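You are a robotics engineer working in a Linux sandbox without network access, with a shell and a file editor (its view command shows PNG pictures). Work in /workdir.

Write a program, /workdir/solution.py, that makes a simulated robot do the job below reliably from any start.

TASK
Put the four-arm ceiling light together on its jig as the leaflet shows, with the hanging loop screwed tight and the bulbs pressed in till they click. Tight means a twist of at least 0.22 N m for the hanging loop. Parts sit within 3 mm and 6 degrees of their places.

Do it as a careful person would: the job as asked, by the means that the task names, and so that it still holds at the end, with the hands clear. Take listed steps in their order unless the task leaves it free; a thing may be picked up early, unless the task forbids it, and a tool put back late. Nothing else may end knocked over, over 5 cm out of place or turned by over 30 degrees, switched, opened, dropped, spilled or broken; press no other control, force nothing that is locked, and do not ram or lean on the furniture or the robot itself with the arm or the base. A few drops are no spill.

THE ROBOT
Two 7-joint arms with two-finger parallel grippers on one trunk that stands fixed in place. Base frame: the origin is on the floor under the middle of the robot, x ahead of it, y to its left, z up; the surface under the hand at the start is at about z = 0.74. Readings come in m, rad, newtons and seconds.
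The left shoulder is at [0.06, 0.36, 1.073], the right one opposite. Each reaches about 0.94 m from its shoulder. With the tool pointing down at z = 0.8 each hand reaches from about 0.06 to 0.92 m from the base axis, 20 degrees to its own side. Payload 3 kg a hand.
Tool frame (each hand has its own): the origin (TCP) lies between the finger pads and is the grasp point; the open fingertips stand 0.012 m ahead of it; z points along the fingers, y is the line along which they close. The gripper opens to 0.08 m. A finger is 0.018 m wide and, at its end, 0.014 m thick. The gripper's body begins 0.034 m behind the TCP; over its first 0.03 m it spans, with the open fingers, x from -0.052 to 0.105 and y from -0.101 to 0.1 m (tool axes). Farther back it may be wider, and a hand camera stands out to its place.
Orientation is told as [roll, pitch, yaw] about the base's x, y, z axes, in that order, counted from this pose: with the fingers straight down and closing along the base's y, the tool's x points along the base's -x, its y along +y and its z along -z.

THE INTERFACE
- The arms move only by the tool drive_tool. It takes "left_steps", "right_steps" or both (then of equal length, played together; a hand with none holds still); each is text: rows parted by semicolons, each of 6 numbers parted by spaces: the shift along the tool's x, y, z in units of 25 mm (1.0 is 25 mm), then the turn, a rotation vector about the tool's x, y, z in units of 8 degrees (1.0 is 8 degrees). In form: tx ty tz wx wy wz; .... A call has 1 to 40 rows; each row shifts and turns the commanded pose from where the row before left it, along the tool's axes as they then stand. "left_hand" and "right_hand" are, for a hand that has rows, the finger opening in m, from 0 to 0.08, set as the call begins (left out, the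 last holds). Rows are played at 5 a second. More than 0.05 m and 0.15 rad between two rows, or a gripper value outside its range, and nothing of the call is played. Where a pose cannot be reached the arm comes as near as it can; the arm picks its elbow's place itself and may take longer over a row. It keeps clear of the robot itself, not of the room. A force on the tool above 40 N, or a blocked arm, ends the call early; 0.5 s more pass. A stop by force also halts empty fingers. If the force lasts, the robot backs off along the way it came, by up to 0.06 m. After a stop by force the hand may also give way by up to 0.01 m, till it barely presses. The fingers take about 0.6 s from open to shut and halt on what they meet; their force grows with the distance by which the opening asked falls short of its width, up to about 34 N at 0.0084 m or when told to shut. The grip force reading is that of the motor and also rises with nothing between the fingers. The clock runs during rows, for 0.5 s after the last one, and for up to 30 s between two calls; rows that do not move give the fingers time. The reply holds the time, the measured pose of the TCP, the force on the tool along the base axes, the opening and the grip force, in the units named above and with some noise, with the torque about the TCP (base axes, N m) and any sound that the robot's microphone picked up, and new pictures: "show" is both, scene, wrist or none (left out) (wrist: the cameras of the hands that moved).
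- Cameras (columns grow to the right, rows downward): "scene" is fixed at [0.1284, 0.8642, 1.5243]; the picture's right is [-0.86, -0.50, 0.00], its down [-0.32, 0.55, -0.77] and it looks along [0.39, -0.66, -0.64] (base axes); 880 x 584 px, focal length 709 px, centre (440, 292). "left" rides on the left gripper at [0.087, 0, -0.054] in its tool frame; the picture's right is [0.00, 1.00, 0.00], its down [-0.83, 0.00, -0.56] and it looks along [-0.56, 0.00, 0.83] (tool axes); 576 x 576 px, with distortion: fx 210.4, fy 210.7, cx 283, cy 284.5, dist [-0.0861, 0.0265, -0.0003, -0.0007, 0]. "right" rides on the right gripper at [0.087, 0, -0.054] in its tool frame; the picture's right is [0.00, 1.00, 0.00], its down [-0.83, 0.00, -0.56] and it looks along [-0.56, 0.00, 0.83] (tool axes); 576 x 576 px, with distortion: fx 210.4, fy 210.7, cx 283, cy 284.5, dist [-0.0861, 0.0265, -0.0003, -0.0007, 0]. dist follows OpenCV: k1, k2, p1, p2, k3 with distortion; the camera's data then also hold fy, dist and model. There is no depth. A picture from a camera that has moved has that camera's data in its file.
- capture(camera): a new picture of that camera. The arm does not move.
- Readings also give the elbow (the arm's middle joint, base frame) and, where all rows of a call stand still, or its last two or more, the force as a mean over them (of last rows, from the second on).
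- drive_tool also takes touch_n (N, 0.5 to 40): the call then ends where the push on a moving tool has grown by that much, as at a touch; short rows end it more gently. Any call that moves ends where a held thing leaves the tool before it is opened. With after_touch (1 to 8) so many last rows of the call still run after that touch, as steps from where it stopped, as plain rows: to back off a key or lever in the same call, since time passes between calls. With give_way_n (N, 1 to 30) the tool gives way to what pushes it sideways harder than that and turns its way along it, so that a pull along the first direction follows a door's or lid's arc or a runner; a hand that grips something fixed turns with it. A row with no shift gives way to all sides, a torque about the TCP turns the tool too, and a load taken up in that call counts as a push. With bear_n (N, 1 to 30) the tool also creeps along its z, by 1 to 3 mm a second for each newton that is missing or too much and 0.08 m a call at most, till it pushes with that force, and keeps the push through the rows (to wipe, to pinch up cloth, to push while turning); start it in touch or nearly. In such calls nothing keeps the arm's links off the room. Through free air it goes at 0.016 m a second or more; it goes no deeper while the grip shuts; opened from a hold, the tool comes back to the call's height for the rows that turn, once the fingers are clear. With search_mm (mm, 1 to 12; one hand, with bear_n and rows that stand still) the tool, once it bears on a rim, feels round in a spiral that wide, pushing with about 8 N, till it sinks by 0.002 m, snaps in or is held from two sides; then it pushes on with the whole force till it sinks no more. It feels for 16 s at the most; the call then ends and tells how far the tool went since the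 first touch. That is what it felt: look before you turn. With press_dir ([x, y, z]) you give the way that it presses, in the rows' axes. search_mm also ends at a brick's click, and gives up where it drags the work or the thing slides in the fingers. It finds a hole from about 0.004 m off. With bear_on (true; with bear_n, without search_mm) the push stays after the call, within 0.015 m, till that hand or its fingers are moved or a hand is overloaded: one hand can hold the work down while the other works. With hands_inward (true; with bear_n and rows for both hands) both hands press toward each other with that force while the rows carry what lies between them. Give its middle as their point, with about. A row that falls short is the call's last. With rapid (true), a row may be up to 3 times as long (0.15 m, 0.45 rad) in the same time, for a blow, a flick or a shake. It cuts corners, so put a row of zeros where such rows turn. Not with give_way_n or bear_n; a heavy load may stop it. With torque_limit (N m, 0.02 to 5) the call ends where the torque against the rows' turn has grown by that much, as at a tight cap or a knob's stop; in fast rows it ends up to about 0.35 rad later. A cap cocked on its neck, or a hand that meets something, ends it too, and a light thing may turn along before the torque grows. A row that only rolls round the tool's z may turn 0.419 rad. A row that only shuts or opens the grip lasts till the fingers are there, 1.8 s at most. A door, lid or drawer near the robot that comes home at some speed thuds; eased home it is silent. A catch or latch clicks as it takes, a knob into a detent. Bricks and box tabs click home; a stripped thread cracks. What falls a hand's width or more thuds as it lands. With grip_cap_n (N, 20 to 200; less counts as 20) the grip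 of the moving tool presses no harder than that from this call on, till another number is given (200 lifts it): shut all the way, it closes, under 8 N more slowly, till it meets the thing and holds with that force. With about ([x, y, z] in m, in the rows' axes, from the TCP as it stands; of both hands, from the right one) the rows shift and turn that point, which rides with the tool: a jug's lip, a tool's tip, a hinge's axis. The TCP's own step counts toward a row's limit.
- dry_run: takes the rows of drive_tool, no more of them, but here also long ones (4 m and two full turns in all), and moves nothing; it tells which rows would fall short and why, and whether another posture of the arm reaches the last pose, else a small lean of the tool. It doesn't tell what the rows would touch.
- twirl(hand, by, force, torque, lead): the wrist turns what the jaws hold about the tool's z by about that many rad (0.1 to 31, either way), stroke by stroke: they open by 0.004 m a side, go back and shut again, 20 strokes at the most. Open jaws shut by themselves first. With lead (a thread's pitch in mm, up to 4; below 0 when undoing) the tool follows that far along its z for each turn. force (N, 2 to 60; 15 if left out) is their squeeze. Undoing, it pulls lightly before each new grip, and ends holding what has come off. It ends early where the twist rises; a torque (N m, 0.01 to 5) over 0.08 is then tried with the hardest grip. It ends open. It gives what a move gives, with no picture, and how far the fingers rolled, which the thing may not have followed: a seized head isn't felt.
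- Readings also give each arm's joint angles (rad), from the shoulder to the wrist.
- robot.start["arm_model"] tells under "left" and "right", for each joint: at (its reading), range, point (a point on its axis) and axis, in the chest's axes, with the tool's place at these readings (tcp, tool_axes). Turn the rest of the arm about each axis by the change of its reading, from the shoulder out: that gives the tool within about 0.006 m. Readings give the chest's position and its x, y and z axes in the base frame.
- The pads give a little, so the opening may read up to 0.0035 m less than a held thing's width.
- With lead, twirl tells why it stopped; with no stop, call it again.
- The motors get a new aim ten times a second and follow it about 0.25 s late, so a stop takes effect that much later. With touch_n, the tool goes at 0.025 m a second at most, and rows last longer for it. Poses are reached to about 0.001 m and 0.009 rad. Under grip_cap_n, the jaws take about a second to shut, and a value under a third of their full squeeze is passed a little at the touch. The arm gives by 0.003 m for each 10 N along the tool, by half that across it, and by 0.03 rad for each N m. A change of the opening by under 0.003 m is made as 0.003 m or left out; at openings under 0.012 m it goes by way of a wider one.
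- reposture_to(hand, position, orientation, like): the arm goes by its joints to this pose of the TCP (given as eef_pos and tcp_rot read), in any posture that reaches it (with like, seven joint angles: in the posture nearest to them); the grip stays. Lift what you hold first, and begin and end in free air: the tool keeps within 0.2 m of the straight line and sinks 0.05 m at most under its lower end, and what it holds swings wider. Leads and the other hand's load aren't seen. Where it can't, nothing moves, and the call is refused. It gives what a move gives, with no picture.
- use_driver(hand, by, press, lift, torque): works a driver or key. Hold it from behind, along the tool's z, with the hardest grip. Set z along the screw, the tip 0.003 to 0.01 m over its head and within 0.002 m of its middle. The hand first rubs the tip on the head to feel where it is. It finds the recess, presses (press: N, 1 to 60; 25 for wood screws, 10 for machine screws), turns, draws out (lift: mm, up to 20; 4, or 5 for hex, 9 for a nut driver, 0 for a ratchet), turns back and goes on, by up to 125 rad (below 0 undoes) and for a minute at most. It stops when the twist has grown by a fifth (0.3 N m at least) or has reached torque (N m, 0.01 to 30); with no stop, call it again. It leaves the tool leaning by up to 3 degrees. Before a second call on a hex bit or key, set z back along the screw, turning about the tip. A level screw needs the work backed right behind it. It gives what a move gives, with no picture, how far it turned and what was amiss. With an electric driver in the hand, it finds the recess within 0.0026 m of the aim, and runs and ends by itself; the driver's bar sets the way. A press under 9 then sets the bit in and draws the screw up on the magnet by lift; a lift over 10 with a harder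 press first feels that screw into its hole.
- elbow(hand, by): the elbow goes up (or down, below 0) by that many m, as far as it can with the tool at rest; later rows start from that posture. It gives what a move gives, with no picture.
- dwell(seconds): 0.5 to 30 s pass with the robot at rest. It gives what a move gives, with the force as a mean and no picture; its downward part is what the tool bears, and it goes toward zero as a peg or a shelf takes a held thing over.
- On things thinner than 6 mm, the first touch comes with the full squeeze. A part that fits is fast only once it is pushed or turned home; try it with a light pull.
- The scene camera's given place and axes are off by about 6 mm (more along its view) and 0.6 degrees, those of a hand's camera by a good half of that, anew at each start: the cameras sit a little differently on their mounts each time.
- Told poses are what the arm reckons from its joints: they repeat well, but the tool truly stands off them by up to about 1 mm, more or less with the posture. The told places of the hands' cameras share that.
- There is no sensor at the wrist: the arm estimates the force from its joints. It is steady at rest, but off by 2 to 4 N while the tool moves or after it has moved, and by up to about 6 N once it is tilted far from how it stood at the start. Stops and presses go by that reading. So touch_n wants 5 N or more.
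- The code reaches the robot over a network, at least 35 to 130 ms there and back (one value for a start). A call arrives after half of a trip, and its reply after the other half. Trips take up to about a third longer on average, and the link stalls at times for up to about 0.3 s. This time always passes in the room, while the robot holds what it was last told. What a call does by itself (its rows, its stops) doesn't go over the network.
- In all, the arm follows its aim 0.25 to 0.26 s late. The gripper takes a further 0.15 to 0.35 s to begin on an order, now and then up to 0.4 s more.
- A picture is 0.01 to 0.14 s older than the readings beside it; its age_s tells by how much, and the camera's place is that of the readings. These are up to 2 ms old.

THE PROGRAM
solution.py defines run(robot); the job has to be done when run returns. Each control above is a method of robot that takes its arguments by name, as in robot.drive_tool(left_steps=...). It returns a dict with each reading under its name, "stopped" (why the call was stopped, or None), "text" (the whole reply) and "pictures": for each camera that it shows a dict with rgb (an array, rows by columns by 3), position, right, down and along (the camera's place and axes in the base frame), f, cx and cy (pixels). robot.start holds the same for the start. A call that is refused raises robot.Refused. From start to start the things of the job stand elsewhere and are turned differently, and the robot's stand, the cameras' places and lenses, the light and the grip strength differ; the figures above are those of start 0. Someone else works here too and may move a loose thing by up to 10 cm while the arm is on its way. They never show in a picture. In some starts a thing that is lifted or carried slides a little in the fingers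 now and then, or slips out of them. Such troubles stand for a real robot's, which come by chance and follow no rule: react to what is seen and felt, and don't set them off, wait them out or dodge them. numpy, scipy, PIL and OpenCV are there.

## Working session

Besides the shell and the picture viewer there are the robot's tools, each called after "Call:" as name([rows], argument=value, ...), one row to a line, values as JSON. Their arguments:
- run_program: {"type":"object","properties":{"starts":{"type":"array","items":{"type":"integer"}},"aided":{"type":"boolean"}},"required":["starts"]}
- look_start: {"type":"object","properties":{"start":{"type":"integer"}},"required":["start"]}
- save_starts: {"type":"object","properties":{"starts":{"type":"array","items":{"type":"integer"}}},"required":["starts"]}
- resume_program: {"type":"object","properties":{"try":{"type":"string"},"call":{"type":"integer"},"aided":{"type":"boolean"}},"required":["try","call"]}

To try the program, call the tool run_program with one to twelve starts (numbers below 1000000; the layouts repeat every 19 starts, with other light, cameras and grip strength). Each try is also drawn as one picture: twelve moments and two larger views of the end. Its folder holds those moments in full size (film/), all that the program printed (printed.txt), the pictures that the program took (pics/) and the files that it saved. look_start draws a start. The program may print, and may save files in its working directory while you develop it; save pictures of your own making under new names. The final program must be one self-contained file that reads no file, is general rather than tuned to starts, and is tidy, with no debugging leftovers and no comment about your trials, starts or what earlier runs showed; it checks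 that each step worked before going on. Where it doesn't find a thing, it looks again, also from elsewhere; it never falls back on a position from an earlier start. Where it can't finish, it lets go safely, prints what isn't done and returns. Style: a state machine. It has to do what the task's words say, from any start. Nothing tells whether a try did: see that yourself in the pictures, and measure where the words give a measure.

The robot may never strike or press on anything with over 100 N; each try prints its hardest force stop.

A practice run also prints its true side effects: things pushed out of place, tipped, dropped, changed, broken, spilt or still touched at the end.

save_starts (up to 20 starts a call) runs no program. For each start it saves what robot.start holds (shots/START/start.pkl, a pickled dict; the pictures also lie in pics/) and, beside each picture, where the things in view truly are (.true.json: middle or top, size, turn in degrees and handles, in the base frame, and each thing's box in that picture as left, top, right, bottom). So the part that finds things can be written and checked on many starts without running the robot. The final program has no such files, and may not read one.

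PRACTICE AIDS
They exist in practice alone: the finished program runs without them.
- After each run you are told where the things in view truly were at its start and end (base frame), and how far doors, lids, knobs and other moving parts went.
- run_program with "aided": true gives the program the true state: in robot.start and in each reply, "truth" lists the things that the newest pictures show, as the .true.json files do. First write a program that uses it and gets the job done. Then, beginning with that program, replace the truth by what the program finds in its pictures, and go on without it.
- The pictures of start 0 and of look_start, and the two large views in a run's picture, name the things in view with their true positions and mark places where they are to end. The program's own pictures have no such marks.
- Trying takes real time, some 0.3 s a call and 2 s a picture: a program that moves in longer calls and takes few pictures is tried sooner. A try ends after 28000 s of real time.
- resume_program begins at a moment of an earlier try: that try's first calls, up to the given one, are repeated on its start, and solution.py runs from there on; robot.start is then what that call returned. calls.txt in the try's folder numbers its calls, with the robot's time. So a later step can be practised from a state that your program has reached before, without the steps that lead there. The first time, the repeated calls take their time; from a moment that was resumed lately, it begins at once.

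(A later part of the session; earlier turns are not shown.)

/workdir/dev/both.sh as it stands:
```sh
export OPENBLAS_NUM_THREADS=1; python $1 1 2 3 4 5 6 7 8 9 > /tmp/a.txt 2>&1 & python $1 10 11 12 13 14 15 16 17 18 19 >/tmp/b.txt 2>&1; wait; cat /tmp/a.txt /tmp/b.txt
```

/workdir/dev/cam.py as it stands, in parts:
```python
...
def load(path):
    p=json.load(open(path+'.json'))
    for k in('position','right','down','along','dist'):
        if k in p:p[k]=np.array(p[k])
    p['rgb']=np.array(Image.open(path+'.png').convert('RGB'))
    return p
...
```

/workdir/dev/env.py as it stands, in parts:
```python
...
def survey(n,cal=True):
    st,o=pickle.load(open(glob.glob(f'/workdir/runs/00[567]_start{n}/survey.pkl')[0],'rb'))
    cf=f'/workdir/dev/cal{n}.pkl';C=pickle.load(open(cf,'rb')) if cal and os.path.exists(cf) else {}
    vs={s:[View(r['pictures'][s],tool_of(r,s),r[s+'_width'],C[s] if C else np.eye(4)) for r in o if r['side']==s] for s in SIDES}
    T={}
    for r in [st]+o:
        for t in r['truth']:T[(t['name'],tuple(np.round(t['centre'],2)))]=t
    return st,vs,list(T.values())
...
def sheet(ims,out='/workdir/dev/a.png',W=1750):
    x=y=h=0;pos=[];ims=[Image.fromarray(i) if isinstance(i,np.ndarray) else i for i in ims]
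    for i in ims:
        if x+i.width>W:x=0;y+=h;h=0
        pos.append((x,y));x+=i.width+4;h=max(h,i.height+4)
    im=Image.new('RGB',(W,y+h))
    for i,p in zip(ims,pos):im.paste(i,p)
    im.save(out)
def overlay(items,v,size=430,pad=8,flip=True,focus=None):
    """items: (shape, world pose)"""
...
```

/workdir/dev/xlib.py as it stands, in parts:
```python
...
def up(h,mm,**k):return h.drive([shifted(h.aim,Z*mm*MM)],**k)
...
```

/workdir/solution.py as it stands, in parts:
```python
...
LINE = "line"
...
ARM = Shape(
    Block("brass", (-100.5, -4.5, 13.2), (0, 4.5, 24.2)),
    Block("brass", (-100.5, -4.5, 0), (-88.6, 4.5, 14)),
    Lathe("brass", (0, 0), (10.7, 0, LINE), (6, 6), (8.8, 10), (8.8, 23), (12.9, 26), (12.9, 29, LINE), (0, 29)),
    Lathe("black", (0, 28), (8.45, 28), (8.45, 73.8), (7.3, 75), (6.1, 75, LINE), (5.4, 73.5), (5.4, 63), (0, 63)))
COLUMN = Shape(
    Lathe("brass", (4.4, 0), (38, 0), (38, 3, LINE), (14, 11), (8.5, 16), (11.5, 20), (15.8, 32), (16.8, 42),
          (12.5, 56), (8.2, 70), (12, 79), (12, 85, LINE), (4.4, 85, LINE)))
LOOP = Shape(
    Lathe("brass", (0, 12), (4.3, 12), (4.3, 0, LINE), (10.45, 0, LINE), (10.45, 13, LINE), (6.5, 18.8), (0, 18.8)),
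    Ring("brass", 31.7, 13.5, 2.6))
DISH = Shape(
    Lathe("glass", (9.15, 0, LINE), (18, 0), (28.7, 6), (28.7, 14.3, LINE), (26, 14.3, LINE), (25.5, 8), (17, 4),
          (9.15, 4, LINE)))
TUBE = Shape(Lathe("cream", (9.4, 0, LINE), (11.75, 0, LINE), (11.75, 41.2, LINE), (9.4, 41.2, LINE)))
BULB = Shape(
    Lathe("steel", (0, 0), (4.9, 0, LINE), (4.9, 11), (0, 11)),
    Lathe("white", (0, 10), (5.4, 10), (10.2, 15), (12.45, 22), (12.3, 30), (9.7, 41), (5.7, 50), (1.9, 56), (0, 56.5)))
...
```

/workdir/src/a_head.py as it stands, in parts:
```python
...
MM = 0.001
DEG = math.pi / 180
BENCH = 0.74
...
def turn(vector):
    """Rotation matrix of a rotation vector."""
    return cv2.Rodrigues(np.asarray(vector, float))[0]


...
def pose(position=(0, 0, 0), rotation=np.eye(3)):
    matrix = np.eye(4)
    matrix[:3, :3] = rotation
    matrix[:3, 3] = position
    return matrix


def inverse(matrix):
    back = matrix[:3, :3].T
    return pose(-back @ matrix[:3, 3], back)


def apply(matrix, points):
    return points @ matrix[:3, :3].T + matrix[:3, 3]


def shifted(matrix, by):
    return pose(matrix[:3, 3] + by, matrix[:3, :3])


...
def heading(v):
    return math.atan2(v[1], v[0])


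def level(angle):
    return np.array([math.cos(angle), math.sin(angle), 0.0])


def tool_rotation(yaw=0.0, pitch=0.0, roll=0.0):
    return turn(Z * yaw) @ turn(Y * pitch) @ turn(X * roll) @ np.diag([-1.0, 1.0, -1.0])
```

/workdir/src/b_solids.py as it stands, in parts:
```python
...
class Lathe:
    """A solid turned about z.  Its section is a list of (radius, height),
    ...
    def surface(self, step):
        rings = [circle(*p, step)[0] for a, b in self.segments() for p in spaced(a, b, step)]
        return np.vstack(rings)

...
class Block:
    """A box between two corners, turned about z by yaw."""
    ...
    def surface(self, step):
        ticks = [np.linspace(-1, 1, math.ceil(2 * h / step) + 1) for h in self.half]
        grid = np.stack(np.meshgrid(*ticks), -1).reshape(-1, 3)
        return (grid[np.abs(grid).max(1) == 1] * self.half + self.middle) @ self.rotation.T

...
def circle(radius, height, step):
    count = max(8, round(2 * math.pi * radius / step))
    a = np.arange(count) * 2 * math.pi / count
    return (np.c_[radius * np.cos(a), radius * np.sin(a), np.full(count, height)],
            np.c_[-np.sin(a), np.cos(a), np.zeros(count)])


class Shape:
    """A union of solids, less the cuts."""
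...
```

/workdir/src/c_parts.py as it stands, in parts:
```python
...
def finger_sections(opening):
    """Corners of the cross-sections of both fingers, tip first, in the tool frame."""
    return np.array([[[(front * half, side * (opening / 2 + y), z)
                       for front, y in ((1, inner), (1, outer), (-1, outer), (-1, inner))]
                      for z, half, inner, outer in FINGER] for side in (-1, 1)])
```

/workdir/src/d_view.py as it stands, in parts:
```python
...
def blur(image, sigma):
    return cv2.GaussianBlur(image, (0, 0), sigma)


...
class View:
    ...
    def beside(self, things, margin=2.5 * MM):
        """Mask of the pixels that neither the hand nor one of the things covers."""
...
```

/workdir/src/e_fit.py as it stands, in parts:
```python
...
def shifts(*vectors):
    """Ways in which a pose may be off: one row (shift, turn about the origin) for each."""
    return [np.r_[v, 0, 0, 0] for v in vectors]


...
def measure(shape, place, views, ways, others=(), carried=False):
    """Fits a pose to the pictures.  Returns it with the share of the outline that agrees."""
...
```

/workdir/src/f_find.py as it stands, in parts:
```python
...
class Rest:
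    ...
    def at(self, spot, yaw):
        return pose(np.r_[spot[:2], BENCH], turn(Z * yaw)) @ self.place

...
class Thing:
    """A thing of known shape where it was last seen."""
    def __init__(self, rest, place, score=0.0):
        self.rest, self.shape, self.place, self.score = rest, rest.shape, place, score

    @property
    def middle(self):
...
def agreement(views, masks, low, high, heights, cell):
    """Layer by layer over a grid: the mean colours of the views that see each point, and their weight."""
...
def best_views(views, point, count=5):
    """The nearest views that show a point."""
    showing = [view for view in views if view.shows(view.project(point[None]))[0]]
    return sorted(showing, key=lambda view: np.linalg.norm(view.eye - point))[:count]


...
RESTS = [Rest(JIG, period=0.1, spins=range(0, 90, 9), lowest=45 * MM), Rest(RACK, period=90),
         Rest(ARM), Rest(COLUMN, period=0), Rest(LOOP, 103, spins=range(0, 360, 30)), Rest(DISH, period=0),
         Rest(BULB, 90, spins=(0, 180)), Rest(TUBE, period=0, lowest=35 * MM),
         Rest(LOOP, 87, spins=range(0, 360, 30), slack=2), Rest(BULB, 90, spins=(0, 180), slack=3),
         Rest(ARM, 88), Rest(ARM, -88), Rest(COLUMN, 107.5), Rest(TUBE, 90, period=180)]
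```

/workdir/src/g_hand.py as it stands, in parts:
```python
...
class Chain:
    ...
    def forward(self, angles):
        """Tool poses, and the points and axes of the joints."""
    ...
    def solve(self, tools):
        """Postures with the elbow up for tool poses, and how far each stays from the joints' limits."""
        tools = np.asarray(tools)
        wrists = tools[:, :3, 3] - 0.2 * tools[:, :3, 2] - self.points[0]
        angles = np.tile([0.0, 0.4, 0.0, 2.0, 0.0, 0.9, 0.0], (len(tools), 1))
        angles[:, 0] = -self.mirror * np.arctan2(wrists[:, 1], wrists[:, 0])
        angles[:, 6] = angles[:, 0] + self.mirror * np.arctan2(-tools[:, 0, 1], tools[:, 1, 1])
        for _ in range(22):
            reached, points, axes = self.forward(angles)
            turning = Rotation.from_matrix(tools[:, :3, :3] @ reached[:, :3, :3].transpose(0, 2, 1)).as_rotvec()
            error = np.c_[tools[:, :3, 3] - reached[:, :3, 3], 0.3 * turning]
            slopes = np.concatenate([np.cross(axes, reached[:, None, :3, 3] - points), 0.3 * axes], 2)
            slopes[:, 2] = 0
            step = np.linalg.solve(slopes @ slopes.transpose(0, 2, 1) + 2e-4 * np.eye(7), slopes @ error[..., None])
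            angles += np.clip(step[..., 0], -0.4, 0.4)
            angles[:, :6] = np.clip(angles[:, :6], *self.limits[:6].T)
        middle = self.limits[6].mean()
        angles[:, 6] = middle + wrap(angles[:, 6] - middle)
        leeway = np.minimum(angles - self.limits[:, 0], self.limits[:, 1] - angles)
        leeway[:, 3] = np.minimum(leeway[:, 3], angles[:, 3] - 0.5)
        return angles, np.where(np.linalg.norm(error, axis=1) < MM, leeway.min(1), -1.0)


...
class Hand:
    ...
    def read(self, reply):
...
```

View /workdir/dev/a.png

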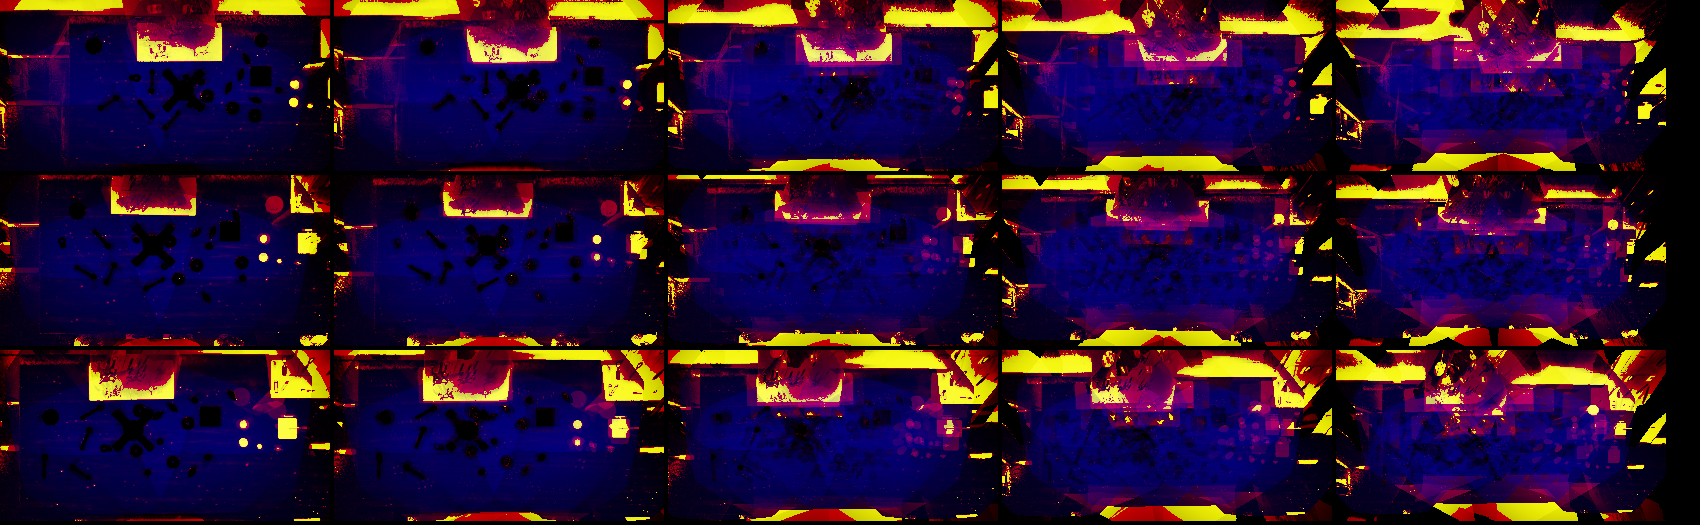

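```bash
cd /workdir
python - <<'EOF'
import pickle,numpy as np
np.set_printoptions(precision=3,suppress=True,linewidth=200)
for n in (0,5,11):
  s=pickle.load(open(f'/workdir/shots/{n}/start.pkl','rb'))
  print(s['chest position'],s['left_eef_pos'],s['right_eef_pos'])
for side in('left','right'):
    m=s['arm_model'][side]
    for k in m:print(k,np.array(m[k]).T if k in('range','point','axis') else np.array(m[k]))
EOF
grep -rh "dry_run\|fall short" runs/*/printed.txt | head -5; cat dev/x4.py dev/x5.py dev/x6.py | cut -c1-260
```

```text
[-0.0, 0.0001, 1.073] [0.5803, 0.3104, 1.1275] [0.6084, -0.1434, 1.085]
[-0.0001, 0.0001, 1.073] [0.3333, 0.0436, 1.1346] [0.4321, -0.3559, 1.123]
[0.0, -0.0, 1.073] [0.5915, 0.2343, 1.1847] [0.607, -0.3198, 1.1826]
at [ 0.145 -0.055  0.086  1.841  0.003  1.353  0.232]
range [[-2.862 -1.728 -2.862  0.105 -2.862 -0.576 -3.648]
 [ 2.862  1.728  2.862  3.037  2.862  3.124  2.077]]
point [[0.06  0.06  0.043 0.123 0.505 0.505 0.591]
 [0.36  0.36  0.362 0.344 0.254 0.254 0.234]
 [0.    0.    0.316 0.32  0.318 0.318 0.212]]
axis [[ 0.     0.145  0.054  0.229 -0.951  0.228 -0.003]
 [ 0.     0.99  -0.008  0.974  0.222  0.974 -0.001]
 [-1.     0.    -0.999  0.005  0.214  0.002  1.   ]]
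slides [False False False False False False False]
tcp [0.592 0.234 0.112]
tool_axes [[-1.    -0.002 -0.003]
 [-0.002  1.     0.001]
 [ 0.003  0.001 -1.   ]]
at [ 0.041 -0.046  0.031  1.836  0.002  1.352  0.072]
range [[-2.862 -1.728 -2.862  0.105 -2.862 -0.576 -3.648]
 [ 2.862  1.728  2.862  3.037  2.862  3.124  2.077]]
point [[ 0.06   0.06   0.045  0.128  0.519  0.519  0.607]
 [-0.36  -0.36  -0.361 -0.355 -0.326 -0.326 -0.32 ]
 [ 0.     0.     0.316  0.32   0.317  0.317  0.21 ]]
axis [[ 0.    -0.041 -0.046 -0.072  0.974 -0.072 -0.   ]
 [ 0.     0.999 -0.002  0.997  0.07   0.997  0.   ]
 [ 1.     0.     0.999 -0.001 -0.217  0.    -1.   ]]
slides [False False False False False False False]
tcp [ 0.607 -0.32   0.11 ]
tool_axes [[-1. -0.  0.]
 [-0.  1.  0.]
 [-0.  0. -1.]]
{'stopped': None, 'text': 'left hand would fall short: row 1, 2 (row 1: the arm is stretched; short by 0.291 m and 0.0 rad; no clear posture reaches the last pose from here)', 'left hand would fall short': 'row 1, 2 (row 1: the arm is stretched; short by 0.291 m and 0.0 rad; no clear posture reaches the last pose from here)', 'pictures': {}}
def run(robot):
    L,R=setup(robot,'010_start0');jig=SAVED['jig']
    G=pick(L,COLUMN,pose([.695,.382,BENCH]),pose(Z*.079,tool_rotation(0)),.045,'c')
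    if L.width<.005:return
    goal=shifted(jig,Z*HUB_TOP);T=spun(goal,G,0);up(L,130);glide(L,shifted(T,Z*.125));L.drive([shifted(T,Z*.102)])
    v=keep('c_al',L.look());J=keep('c_J',seek(JIG,jig,[v],1.5,.3,others=[(COLUMN,v.tool@G)]));G=keep('c_G1',inhand(COLUMN,G,[v]))
    T=shifted(spun(shifted(J,Z*HUB_TOP),G,0),Y*.0025);L.drive([shifted(T,Z*.100)],rest=1);say(L,'hover')
    L.drive([shifted(T,Z*.086)],stride=.003,touch_n=6);say(L,'down')
    if L.stopped:
        L.drive([],rest=2,bear_n=10,search_mm=5);say(L,'search');L.aim=L.tool
        T=pose(np.r_[L.tool[:2,3],T[2,3]],T[:3,:3])
    for z in (70,40,10,-4):
        L.drive([shifted(T,Z*z*MM)],stride=.005,touch_n=12,rest=1);say(L,f'z{z} {(L.tool-T)[:3,3]*1e3}')
        if L.stopped:break
    L.drive([],rest=1,opening=.045);up(L,50,stride=.015);v=keep('c_done',L.look());seek(COLUMN,goal,[v],1,0,1)
    P=lying(LOOP,.576,.452,-117,103)
    G=pick(L,LOOP,P,inverse(P)@pose(apply(P,Z*.008)+Z*.004,tool_rotation(-117*DEG,45*DEG)),.04,'l',4)
    if L.width<.005:return
    goal=shifted(J,Z*ROD_TIP);T=spun(goal,G,-45);up(L,190);glide(L,shifted(T,Z*.07));L.drive([shifted(T,Z*.008)])
    v=keep('l_al',L.look());say(L,'over');G=keep('l_G1',inhand(LOOP,G,[v],2));keep('J',J)
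def run(robot):
    L,R=setup(robot,'012_start0');J=SAVED['J'];G=SAVED['l_G1'];goal=shifted(J,Z*ROD_TIP)
    T=spun(goal,G,-45);L.drive([shifted(T,Z*.004)],rest=1);say(L,'hover')
    for z in (0,-2,-4,-6,-9):
        L.drive([shifted(T,Z*z*MM)],stride=.002,touch_n=6,rest=1);say(L,f'z{z} {(L.tool-T)[:3,3]*1e3}')
        if L.stopped:break
    v=keep('l_on',L.look());G=inhand(LOOP,G,[v],2);P=L.tool@G;print('loop at',P[:3,3]*1e3-goal[:3,3]*1e3,P[:3,2])
    L.drive([],rest=2,opening=.045);say(L,'open');keep('l_free',L.look())
    L.drive([L.aim@pose(-Z*.04)],stride=.01);v=keep('l_back',L.look())
    c=apply(P,LOOP.middle)
    P,s=measure(LOOP,P,[v],shifts(X*MM,Y*MM,Z*MM)+turns(P[:3,3],X*3*DEG,Y*3*DEG,Z*5*DEG));print('loop at',P[:3,3]*1e3-goal[:3,3]*1e3,P[:3,2],s,heading(P[:3,0])/DEG)
    keep('l_P',P);T=pose(np.r_[goal[:2,3],P[2,3]+.0317],tool_rotation(-45*DEG))
    up(L,50);glide(L,shifted(T,Z*.05),opening=.05);keep('l_top',L.look());L.drive([T],stride=.01,rest=1);say(L,'at ring')
    L.drive([],rest=1,opening=0);say(L,'shut');keep('l_shut',L.look())
def spin(h,by,down=0,**k):
    n=max(1,math.ceil(abs(by)/1.6));return h.drive([h.aim@pose(Z*down*s,turn(Z*by*s)) for s in np.arange(1,n+1)/n],**k)
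def run(robot):
    L,R=setup(robot,'013_start0')
    def z():return round(R.tool[2,3]*1e3,1)
    for name,kw in(('plain',lambda k:{}),('grip',lambda k:dict(opening=.03+.03*(k%2))),('tq',lambda k:dict(torque_limit=2)),('touch',lambda k:dict(touch_n=20))):
        o=[z()]
        for k in range(7):up(R,-.5,**kw(k));o.append(z())
        print(name,*o)
    o=[z()]
    for k in range(4):spin(R,.5*(-1)**k,.0008,swing=.03);o.append(z())
    print('roll',*o)
    L.drive([pose([.7001,.130,.935],tool_rotation(45*DEG))],stride=.01)
    for k in range(12):
        L.drive([],rest=1,opening=0);w=L.width;t0=L.torque[2];end=L.aim@pose(rotation=turn(Z*math.pi));q0=L.angles[6]
        for j in range(4):
            left=math.pi-abs(L.angles[6]-q0)
            ok=spin(L,left,0,swing=.2,torque_limit=.28);print(k,round(w*1e3,1),round(L.width*1e3,1),t0,L.torque[2],L.force,round(L.tool[2,3]*1e3,1),L.angles[6],(L.stopped or '')[:18])
            if ok or abs(L.torque[2])>.17:break
        if not ok:break
        L.drive([end],rest=1,opening=.046);spin(L,-math.pi,swing=.4)
    L.drive([],rest=3);say(L,'stop');keep('t0',L.look())
    for k in range(14):
        spin(L,.04,swing=.02,rest=2);print(round(math.degrees(L.reply['left_tcp_rot'][2]),1),L.torque[2],round(L.width*1e3,1),L.reply['left_gripper_force'],*[l for l in L.reply['text'].split('\n') if 'sound' in l or 'hear' in l],end='; ')
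        if abs(L.torque[2])>.7:break
    keep('t1',L.look());L.drive([],rest=3,opening=.046);say(L,'open');keep('t2',L.look());up(L,50)
```

```bash
cd /workdir; cat > src/h_space.py <<'EOF'


# -------------------------------------------------------------- free space

CELL = 2 * MM
MAP_LOW, MAP_HIGH = np.array([0.28, -0.92]), np.array([1.12, 0.92])
MARGINS = np.array([0, 2, 4, 6, 10, 16, 24]) * MM
CARD_SLOPE = 2.4    # a leaflet leans back: its rise for each unit behind its foot


def disc(radius):
    return cv2.getStructuringElement(cv2.MORPH_ELLIPSE, (2 * radius + 1,) * 2)


def cells_of(points):
    """Indices into the flattened maps of the bench."""
    rows, columns = np.rint((MAP_HIGH - MAP_LOW) / CELL).astype(int)
    i = np.clip((points[..., 0] - MAP_LOW[0]) / CELL + 0.5, 0, rows - 1).astype(np.int32)
    return i * columns + np.clip((points[..., 1] - MAP_LOW[1]) / CELL + 0.5, 0, columns - 1).astype(np.int32)


def map_clutter(views, known):
    """Two maps of the bench: the heights of the things of unknown shape, and where the bench is bare."""
    def layers(things, heights):
        masks = [view.beside(things) for view in views]
        return agreement(views, masks, MAP_LOW, MAP_HIGH - CELL, heights, 2 * CELL)

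    def opened(mask):
        return cv2.morphologyEx(np.uint8(mask), cv2.MORPH_OPEN, np.ones((3, 3))) > 0

    _, in_view = next(layers([], [0.0]))
    ground, _ = next(layers(known, [4 * MM]))
    standing = opened((ground[..., 3] > 65) | (in_view < 0.1))
    bare = ~standing & (cv2.blur(ground[..., BLACK], (5, 5)) < 100)
    top = np.zeros(standing.shape, np.float32)
    heights = np.array([4, 14, 24, 34, 46, 60, 80, 100, 120, 140, 165, 190, 220, 250, 280, 300]) * MM
    for (mean, weights), above in zip(layers(known, heights[:-1]), heights[1:]):
        foreign = np.where(weights < 0.1, 255, mean[..., 3])
        standing = opened(standing & (foreign > 65))
        top[standing & (foreign > 170)] = above
    _, _, boxes, _ = cv2.connectedComponentsWithStats(np.uint8(opened(ground[..., 3] > 170))[:180])
    for column, row, wide, deep, _ in boxes[1:]:
        if wide * 2 * CELL > 0.25 and deep * 2 * CELL > 0.04 and row > 25:
            card = ground[row:, column:column + wide, 3] > 170
            foot = ndimage.median_filter(card.argmax(0), 31)
            behind = (np.arange(len(card))[:, None] - foot + 1.5) * 2 * CELL
            top[row:, column:column + wide] = np.clip(behind * CARD_SLOPE, 0, heights[-1])
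    top[0] = 0
    top = cv2.dilate(top, np.ones((3, 3)))
    return [np.kron(coarse, np.ones((2, 2), coarse.dtype)) for coarse in (top, bare)]


def box_points(low, high, step):
    return Block(WOOD, low, high).surface(step * MM).astype(np.float32)


def ball_points(radius, count):
    height = np.linspace(-1, 1, count)
    angle = np.arange(count) * math.pi * (3 - math.sqrt(5))
    ring = np.sqrt(1 - height ** 2)
    return radius * np.c_[ring * np.cos(angle), ring * np.sin(angle), height]


@functools.lru_cache
def finger_points(opening):
    """Points on the surface of both fingers, in the tool frame."""
    sections = finger_sections(opening)
    weights = [[(1 - a) * (1 - b), (1 - a) * b, a * b, a * (1 - b)]
               for a in np.linspace(0, 1, 6) for b in np.linspace(0, 1, 5)]
    rim = np.array([w for w in weights if min(w) == 0])
    shares = np.linspace(0, 1, 5)[1:, None, None, None, None]
    slices = (sections[:, :-1] * (1 - shares) + sections[:, 1:] * shares).reshape(-1, 4, 3)
    return np.vstack([*(weights @ sections[:, 0]), *(rim @ slices)]).astype(np.float32)


HAND_POINTS = np.vstack([
    box_points((-32, -102, -100), (32, 102, -34), 8),       # the gripper's body
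    box_points((-54, -30, -100), (-32, 30, -45), 9),        # its plug
    box_points((32, -24, -100), (117, 24, -61), 9),         # the camera and its bracket
    box_points((60, -24, -61), (107, 24, -42), 8),
    *[circle(52 * MM, -depth * MM, 12 * MM)[0].astype(np.float32) for depth in range(100, 200, 12)]])
LINK_POINTS = ball_points(48 * MM, 40).astype(np.float32)


class Terrain:
    """A map of heights.  What is clear of it can also be lifted straight up."""

    def __init__(self, clutter, things):
        top = np.where(clutter > 0, BENCH + clutter, 0).astype(np.float32)
        for thing in things:
            points = apply(thing.place, thing.shape.points)
            np.maximum.at(top.reshape(-1), cells_of(points), points[:, 2])
        top = cv2.morphologyEx(top, cv2.MORPH_CLOSE, np.ones((3, 3)))
        self.top = top
        self.grown = [cv2.dilate(top, disc(round(margin / CELL))).ravel() + np.float32(margin) for margin in MARGINS]

    def room(self, points):
        """The margin that each set of points keeps from everything on the bench; below 0 if none."""
        cells, heights = cells_of(points), points[..., 2]
        room, going = np.full(len(points), -1.0), np.arange(len(points))
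        for margin, top in zip(MARGINS, self.grown):
            going = going[(heights[going] > top[cells[going]]).all(1)]
            room[going] = margin
        return room


def carried(tools, points):
    """Points of the tool frame at many poses of the tool."""
    tools = tools.astype(np.float32)
    return points.astype(np.float32) @ tools[:, :3, :3].transpose(0, 2, 1) + tools[:, None, :3, 3]


def tightness(room):
    return np.where(room < 0, np.inf, (6 * MM / (room + 2 * MM)) ** 2)


def strain(chain, tools, terrain, near=None, seats=None):
    """How awkward each pose of the tool is, by the joints' limits and the room round the hand.

    near: the fingers and their load, in the tool frame.
    seats: for each pose, the spot on the light round which the parts are made to pass the hand."""
    cost = np.full(len(tools), np.inf)
    going = np.flatnonzero(tools[:, 2, 2] < -math.cos(66 * DEG))
    angles, leeway = chain.solve(tools[going])
    going, angles, leeway = (each[leeway > 0.06] for each in (going, angles, leeway))
    for part in np.array_split(np.arange(len(going)), len(going) // 200 + 1):
        which = going[part]
        body = carried(tools[which], HAND_POINTS)
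        if seats is not None:
            body[np.linalg.norm(body[..., :2] - seats[which, None, :2].astype(np.float32), axis=-1) < 36 * MM, 2] = 9
        _, joints, _ = chain.forward(angles[part])
        wrist, elbow = joints[:, 5], joints[:, 3]
        middles = np.stack([joints[:, 6], wrist, *[wrist + (elbow - wrist) * k / 5 for k in (1, 2, 3)]], 1)
        links = (middles[:, :, None].astype(np.float32) + LINK_POINTS).reshape(len(which), len(LINK_POINTS) * 5, 3)
        clear = (terrain.room(links) == MARGINS[-1]) & (links[..., 2].min(1) > BENCH + 0.03)
        clear &= body[..., 2].min(1) > BENCH + 4 * MM
        cost[which] = np.where(clear, 2 * tightness(terrain.room(body)) + (0.15 / leeway[part]) ** 2, np.inf)
        if near is not None:
            cost[which] += tightness(terrain.room(carried(tools[which], near)))
    return cost


def route(chain, start, end, terrain, near):
    """Poses that lead up from start, across as low as is safe, and down to end; or None."""
    floor = max(min(start[2, 3], end[2, 3]), BENCH + 0.07)
    heights = np.arange(floor, max(floor + 0.01, BENCH + 0.43), 0.035)
    ends = [pose(np.r_[tool[:2, 3], max(height, tool[2, 3])], tool[:3, :3]) for tool in (start, end) for height in heights]
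    angles, leeway = (each.reshape(2, len(heights), -1) for each in chain.solve(ends))
    best, best_cost = None, np.inf
    for k, height in enumerate(heights):
        tops = [max(np.flatnonzero(np.cumprod(leeway[side, :k + 1, 0] > 0.06)), default=0) for side in (0, 1)]
        first, last = angles[0, tops[0]], angles[1, tops[1]]
        middle = chain.forward((first + last)[None] / 2)[0][0]
        middle[2, 3] = max(middle[2, 3], height)
        for pull in (0, 0.15):
            via, via_leeway = chain.solve([shifted(middle, -pull * level(heading(middle[:3, 3] - chain.points[0])))])
            if via_leeway[0] < 0.06:
                continue
            postures = np.vstack([np.linspace(a, b, math.ceil(np.abs(b - a) @ JOINT_STEPS) + 2)
                                  for a, b in ((first, via[0]), (via[0], last))])
            path = chain.forward(postures)[0]
            cost = strain(chain, path, terrain, near).max() + 1.5 * (height - floor) + 2 * pull
            if carried(path, near)[..., 2].min() > BENCH + 0.015 and cost < best_cost:
                best, best_cost = [ends[tops[0]], *path[1:-1], ends[len(heights) + tops[1]], end], cost
        if best_cost < 1.5 * (height - floor) + 0.45:
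            break
    return best


JOINT_STEPS = np.array([22, 18, 0, 14, 7, 7, 7])    # poses on a route for each rad of a joint
EOF
cat > src/i_plan.py <<'EOF'


# ---------------------------------------------------------------- planning

class Grip:
    """A way to hold a part: at a height on its axis, across a width, with the tool pitched."""

    def __init__(self, along, width, pitch, gap, fits, cost):
        self.along, self.width, self.pitch, self.fits, self.cost = along * MM, width * MM, pitch * DEG, fits, cost
        self.opening = min(self.width + 2 * gap * MM, 0.08)

    def tool(self, place, yaw):
        point = apply(place, Z * self.along)
        tips = 12 * MM * math.cos(self.pitch) + 9 * MM * abs(math.sin(self.pitch))
        return pose(np.r_[point[:2], max(point[2], BENCH + tips + 2 * MM)], tool_rotation(yaw, self.pitch))


def grips(along, width, fitting, others=(), cost=0.0):
    """Grips at the pitches from which a part can be fitted, and at others that only serve to move it."""
    return [Grip(along, width, pitch, gap, pitch in fitting,
                 cost + 0.8 * (gap < 5) + 0.5 * (abs(pitch) != 45) * (pitch / 35) ** 2)
            for pitch in (*fitting, *others) for gap in (7, 3.5)]


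LEANS = (0, -20, 20, -35, 35)
STANDING_GRIPS = {
    ARM: grips(66, 16.9, LEANS),
    COLUMN: grips(79, 24, LEANS),
    DISH: grips(17, 57.4, LEANS) + grips(22.5, 57.4, (), LEANS, cost=1),
    TUBE: grips(34, 23.5, LEANS)}
LYING_GRIPS = {
    ARM: grips(62, 16.9, (), (45, *LEANS)),
    COLUMN: grips(42, 33.6, (45,), LEANS),
    LOOP: grips(8, 20.9, (45,), LEANS),
    TUBE: grips(30, 23.5, (45,), LEANS),
    BULB: grips(29, 24.8, (45,), LEANS)}
YAWS = np.arange(24) * 15 * DEG


def stands(place):
    return place[2, 2] > 0.7


def grips_for(shape, place):
    return (STANDING_GRIPS if stands(place) else LYING_GRIPS).get(shape, [])


class Move:
    """A plan to take a thing with a hand and to put it at a goal: on a seat of the light, or aside."""

    def __init__(self, cost=np.inf, thing=None, hand=None, grip=None, tool=None, goal=None, seat=None):
        self.cost, self.thing, self.hand, self.grip, self.tool = cost, thing, hand, grip, tool
        self.goal, self.seat = goal, seat


def cheapest(moves):
    return min([Move(), *moves], key=lambda move: move.cost)


def picks(hand, thing, grip, terrain):
    """The poses at which a hand can take a thing with a grip, with their costs, the best first."""
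    yaws = YAWS if stands(thing.place) else heading(thing.place[:3, 2]) + np.array([0, math.pi])
    tools = np.array([grip.tool(thing.place, yaw) for yaw in yaws])
    costs = grip.cost + strain(hand.chain, tools, terrain, finger_points(grip.opening))
    for failed in thing.failures:
        costs += 3 * (np.abs(tools - failed).max((1, 2)) < 0.3)
    return [(costs[k], tools[k]) for k in np.argsort(costs) if costs[k] < np.inf]


def best_seating(hand, shape, holds, seats, terrain):
    """Of all holds, seats and turns on them the least awkward: its cost, hold, goal and seat."""
    spins = [pose(rotation=turn(Z * yaw)) for yaw in ([0] if shape is ARM else YAWS)]
    ways = [(k, seat.place @ spin, seat) for k in range(len(holds)) for seat in seats for spin in spins]
    tools = np.array([goal @ inverse(holds[k][1]) for k, goal, _ in ways])
    costs = strain(hand.chain, tools, terrain, seats=np.array([goal[:3, 3] for _, goal, _ in ways]))
    costs += [holds[k][0] for k, _, _ in ways]
    return costs.min(), *ways[costs.argmin()]


def plan_fitting(hands, thing, seats, terrain):
    """The best move that takes a thing straight to one of the seats."""
    best = Move()
    for grip in sorted(grips_for(thing.shape, thing.place), key=lambda grip: grip.cost):
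        for hand in hands:
            if not grip.fits or grip.cost + 0.5 >= best.cost:
                continue
            options = picks(hand, thing, grip, terrain)[:len(YAWS) if thing.shape is ARM else 1]
            if options and options[0][0] < best.cost:
                holds = [(cost, inverse(tool) @ thing.place) for cost, tool in options]
                cost, k, goal, seat = best_seating(hand, thing.shape, holds, seats, terrain)
                best = cheapest([best, Move(cost, thing, hand, grip, options[k][1], goal, seat)])
    return best


def best_picks(hands, thing, terrain, enough=0.0):
    """For each hand and grip the best way to take a thing, the best first."""
    moves = []
    for grip in sorted(grips_for(thing.shape, thing.place), key=lambda grip: grip.cost):
        for hand in hands:
            moves += [Move(cost, thing, hand, grip, tool) for cost, tool in picks(hand, thing, grip, terrain)[:1]]
        if cheapest(moves).cost < enough:
            break
    return sorted(moves, key=lambda move: move.cost)


def open_spots(terrain, bare, radius, middle):
    """Spots of the bare bench with room for a thing of this radius, the roomiest and nearest first."""
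    room = cv2.distanceTransform(np.uint8(np.pad(bare & (terrain.top == 0), 1)), cv2.DIST_L2, 5)[1:-1, 1:-1] * CELL
    spots = MAP_LOW + np.argwhere(np.ones_like(room[::10, ::10])) * 10 * CELL
    room = room[::10, ::10].ravel() - radius
    worth = np.where(room > 0.025, np.minimum(room, 0.07) - 0.06 * np.linalg.norm(spots - middle[:2], axis=1), -np.inf)
    chosen = []
    while len(chosen) < 16 and worth.max() > -np.inf:
        chosen.append(spots[worth.argmax()])
        worth[np.linalg.norm(spots - chosen[-1], axis=1) < 0.085] = -np.inf
    return chosen


def plan_aside(hands, thing, seats, terrain, later_terrain, bare):
    """The best move that sets a thing down where it can be taken later and fitted to one of the seats."""
    takes = best_picks(hands, thing, terrain)
    spots = open_spots(later_terrain, bare, thing.shape.radius, thing.middle) if takes else []
    best = Move()
    for rest in [rest for rest in RESTS if rest.shape is thing.shape and rest.slack <= 1 and spots]:
        places = np.array([rest.at(spot, yaw) for spot in spots for yaw in YAWS[::2]])
        if stands(thing.place) and not stands(places[0]):
            continue
        later = np.min([cost_from(hand, thing.shape, places, seats, later_terrain) for hand in hands], 0)
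        later = later + np.linalg.norm(places[:, :2, 3] - thing.middle[:2], axis=1)
        for take in takes:
            if take.cost + later.min() + 0.3 < best.cost:
                tools = places @ inverse(inverse(take.tool) @ thing.place)
                costs = take.cost + later + strain(take.hand.chain, tools, terrain, finger_points(take.grip.opening))
                if costs.min() < best.cost:
                    best = Move(costs.min(), thing, take.hand, take.grip, take.tool, places[costs.argmin()])
    return best


def cost_from(hand, shape, places, seats, terrain):
    """What it would cost a hand to fit a part from each of the places (twelve headings at each spot)."""
    grip = grips_for(shape, places[0])[0]
    yaws = [heading(place[:3, 0 if stands(place) else 2]) for place in places]
    tools = np.array([grip.tool(place, yaw) for place, yaw in zip(places, yaws)])
    costs = strain(hand.chain, tools, terrain, finger_points(grip.opening))
    if stands(places[0]):
        costs = np.repeat(costs.reshape(-1, 12).min(1), 12)
    if not grip.fits:
        return costs + 5
    spins = [pose(rotation=turn(Z * yaw)) for yaw in (YAWS if shape is ARM else [0])]
    holds = [(0, inverse(tools[0]) @ places[0] @ spin) for spin in spins]
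    return costs + best_seating(hand, shape, holds, seats, terrain)[0]
EOF
python - <<'EOF'
s=open('/workdir/src/f_find.py').read()
s=s.replace("        self.rest, self.shape, self.place, self.score = rest, rest.shape, place, score\n","        self.rest, self.shape, self.place, self.score = rest, rest.shape, place, score\n        self.failures = []      # poses of the tool at which it could not be taken\n")
open('/workdir/src/f_find.py','w').write(s)
s=open('/workdir/src/g_hand.py').read()
s=s.replace("        leeway[:, 3] = np.minimum(leeway[:, 3], angles[:, 3] - 0.5)\n","        leeway[:, [3, 5]] = np.minimum(leeway[:, [3, 5]], angles[:, [3, 5]] - [0.5, 0.1])    # straight elbow, wrist\n")
s=s.replace("tools = np.asarray(tools)\n","tools = np.reshape(tools, (-1, 4, 4))\n")
open('/workdir/src/g_hand.py','w').write(s)
EOF
cat > dev/t21.py <<'EOF'
exec(open('/workdir/dev/env.py').read())
cv2.setNumThreads(1)
for n in map(int,sys.argv[1:]):
    st,vs,T=survey(n);views=vs['left']+vs['right']
    known=[Thing(RESTS[k],P) for k,P in pickle.load(open(f'dev/found{n}.pkl','rb'))]
    t0=time.process_time();top,bare=map_clutter(views,known);pickle.dump((top,bare),open(f'dev/clutter{n}.pkl','wb'))
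    t1=time.process_time();te=Terrain(top,known);print(n,top.shape,round(t1-t0,2),round(time.process_time()-t1,2))
    h=np.clip((te.top-BENCH)/.3,0,1)**.6;im=cv2.applyColorMap(np.uint8(h*255),cv2.COLORMAP_TURBO)[...,::-1].copy();im[(te.top==0)&bare]=(60,60,60);im[(te.top==0)&~bare]=0
    Image.fromarray(im[::-1,::-1]).resize((430,196),Image.NEAREST).save(f'/tmp/c{n}.png')
EOF
bash dev/both.sh dev/t21.py | tail -3; python - <<'EOF'
exec(open('/workdir/dev/env.py').read())
sheet([Image.open(f'/tmp/c{n}.png') for n in range(1,20)])
EOF
```

```text
17 (420, 920) 2.0 0.04
18 (420, 920) 1.94 0.04
19 (420, 920) 1.85 0.04
```

View /workdir/dev/a.png

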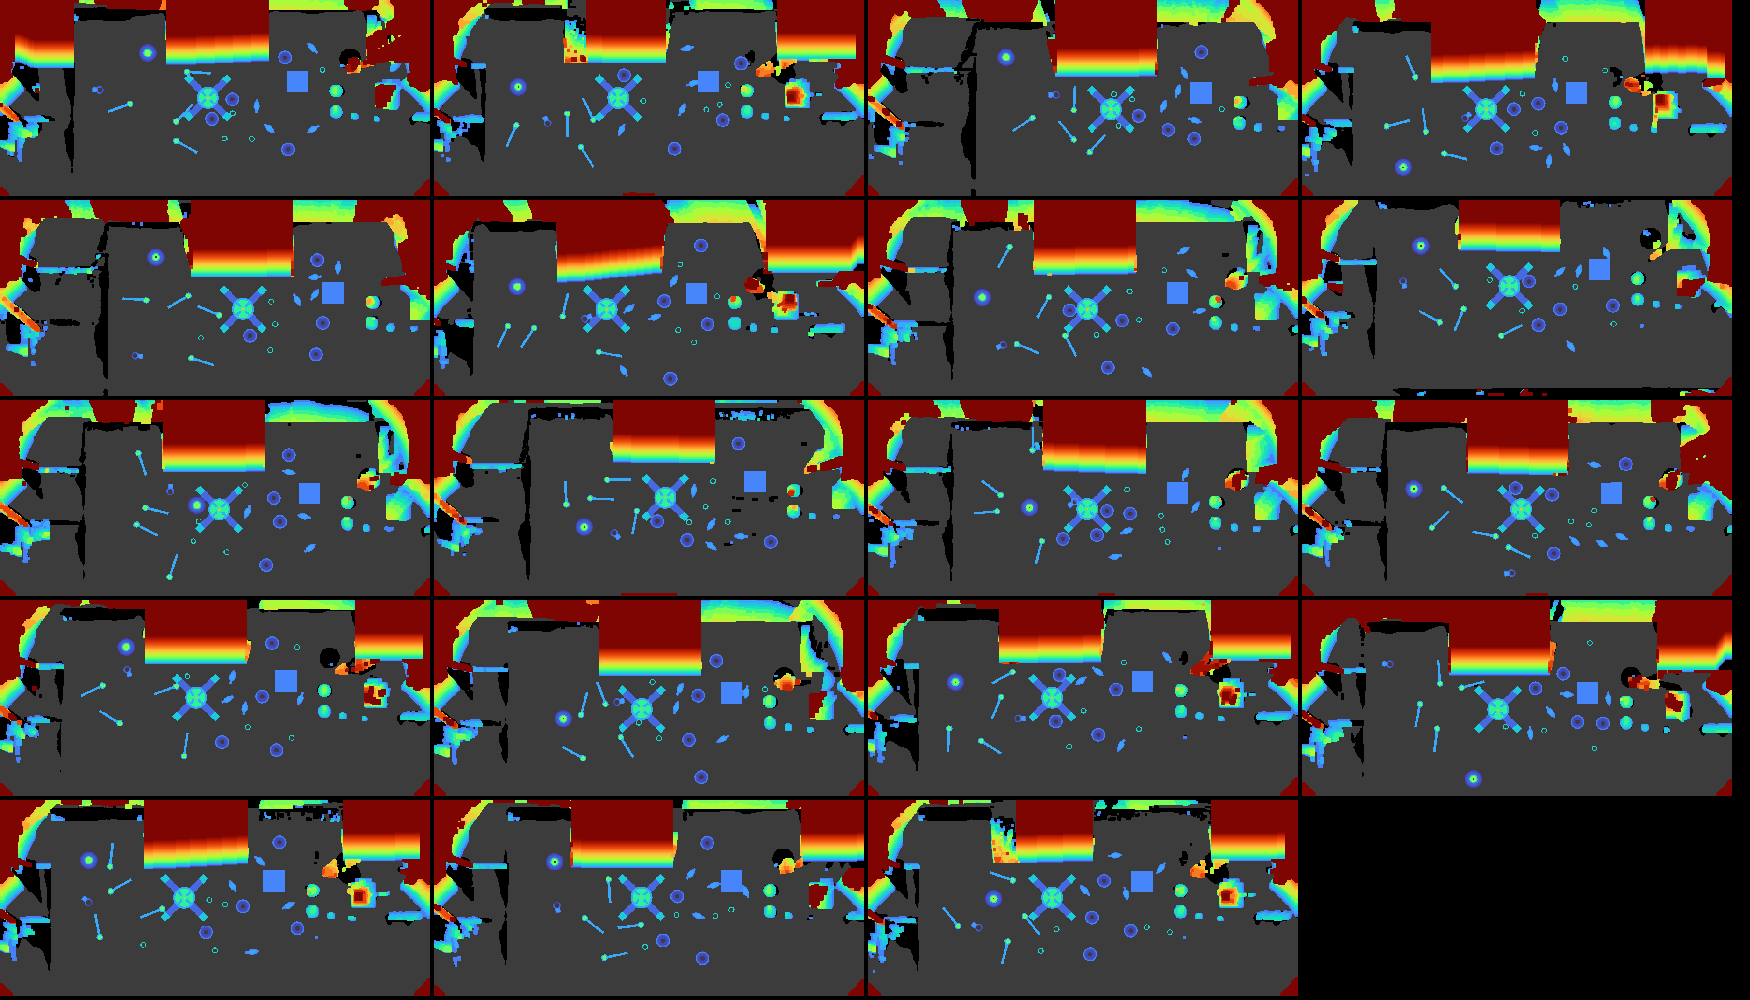

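```bash
cd /workdir; cat > dev/t20.py <<'EOF'
exec(open('/workdir/dev/env.py').read())
ims=[]
def mk(ro,ri,h):return Shape(Lathe(PALE,(ri,0),(ro,0),(ro,h,LINE),(ri,h,LINE)))
for n in (12,15,8):
    st,vs,T=survey(n);views=vs['left']+vs['right']
    J=pickle.load(open(f'dev/found{n}.pkl','rb'))[0][1];c=J[:3,3]+[.1,-.613,0]
    near=best_views(views,c+Z*.14,4);res=[]
    for ro,ri,h in [(a,b,h) for a,b in((24,18),(26,20),(28,20),(28,22),(26,18)) for h in(140,145,150)]:
        S=mk(ro,ri,h);P,s=measure(S,pose(c),near,shifts(X*.006,Y*.006));res.append((round(s,2),ro,ri,h,(P[:3,3]-c)*1e3,P))
    res.sort(key=lambda r:-r[0]);print([r[:5] for r in res[:3]])
    ims+=[overlay([(mk(*res[0][1:4]),res[0][5])],v,size=330,pad=14) for v in near]
sheet(ims)
EOF
python dev/t20.py
```

```text
[(0.62, 28, 20, 150, array([ 0.11, -7.47,  0.  ])), (0.59, 26, 18, 150, array([-2.3 , -5.17,  0.  ])), (0.58, 26, 20, 150, array([-1.31, -5.52,  0.  ]))]
[(0.45, 28, 20, 150, array([-0.46, -7.56,  0.  ])), (0.38, 26, 20, 150, array([ 1.02, -6.61,  0.  ])), (0.38, 28, 22, 145, array([-0.39, -7.61,  0.  ]))]
[(0.53, 28, 20, 150, array([ 1.03, -6.55,  0.  ])), (0.5, 26, 20, 150, array([ 0.34, -6.25,  0.  ])), (0.47, 26, 20, 145, array([ 3.1 , -6.41,  0.  ]))]
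```

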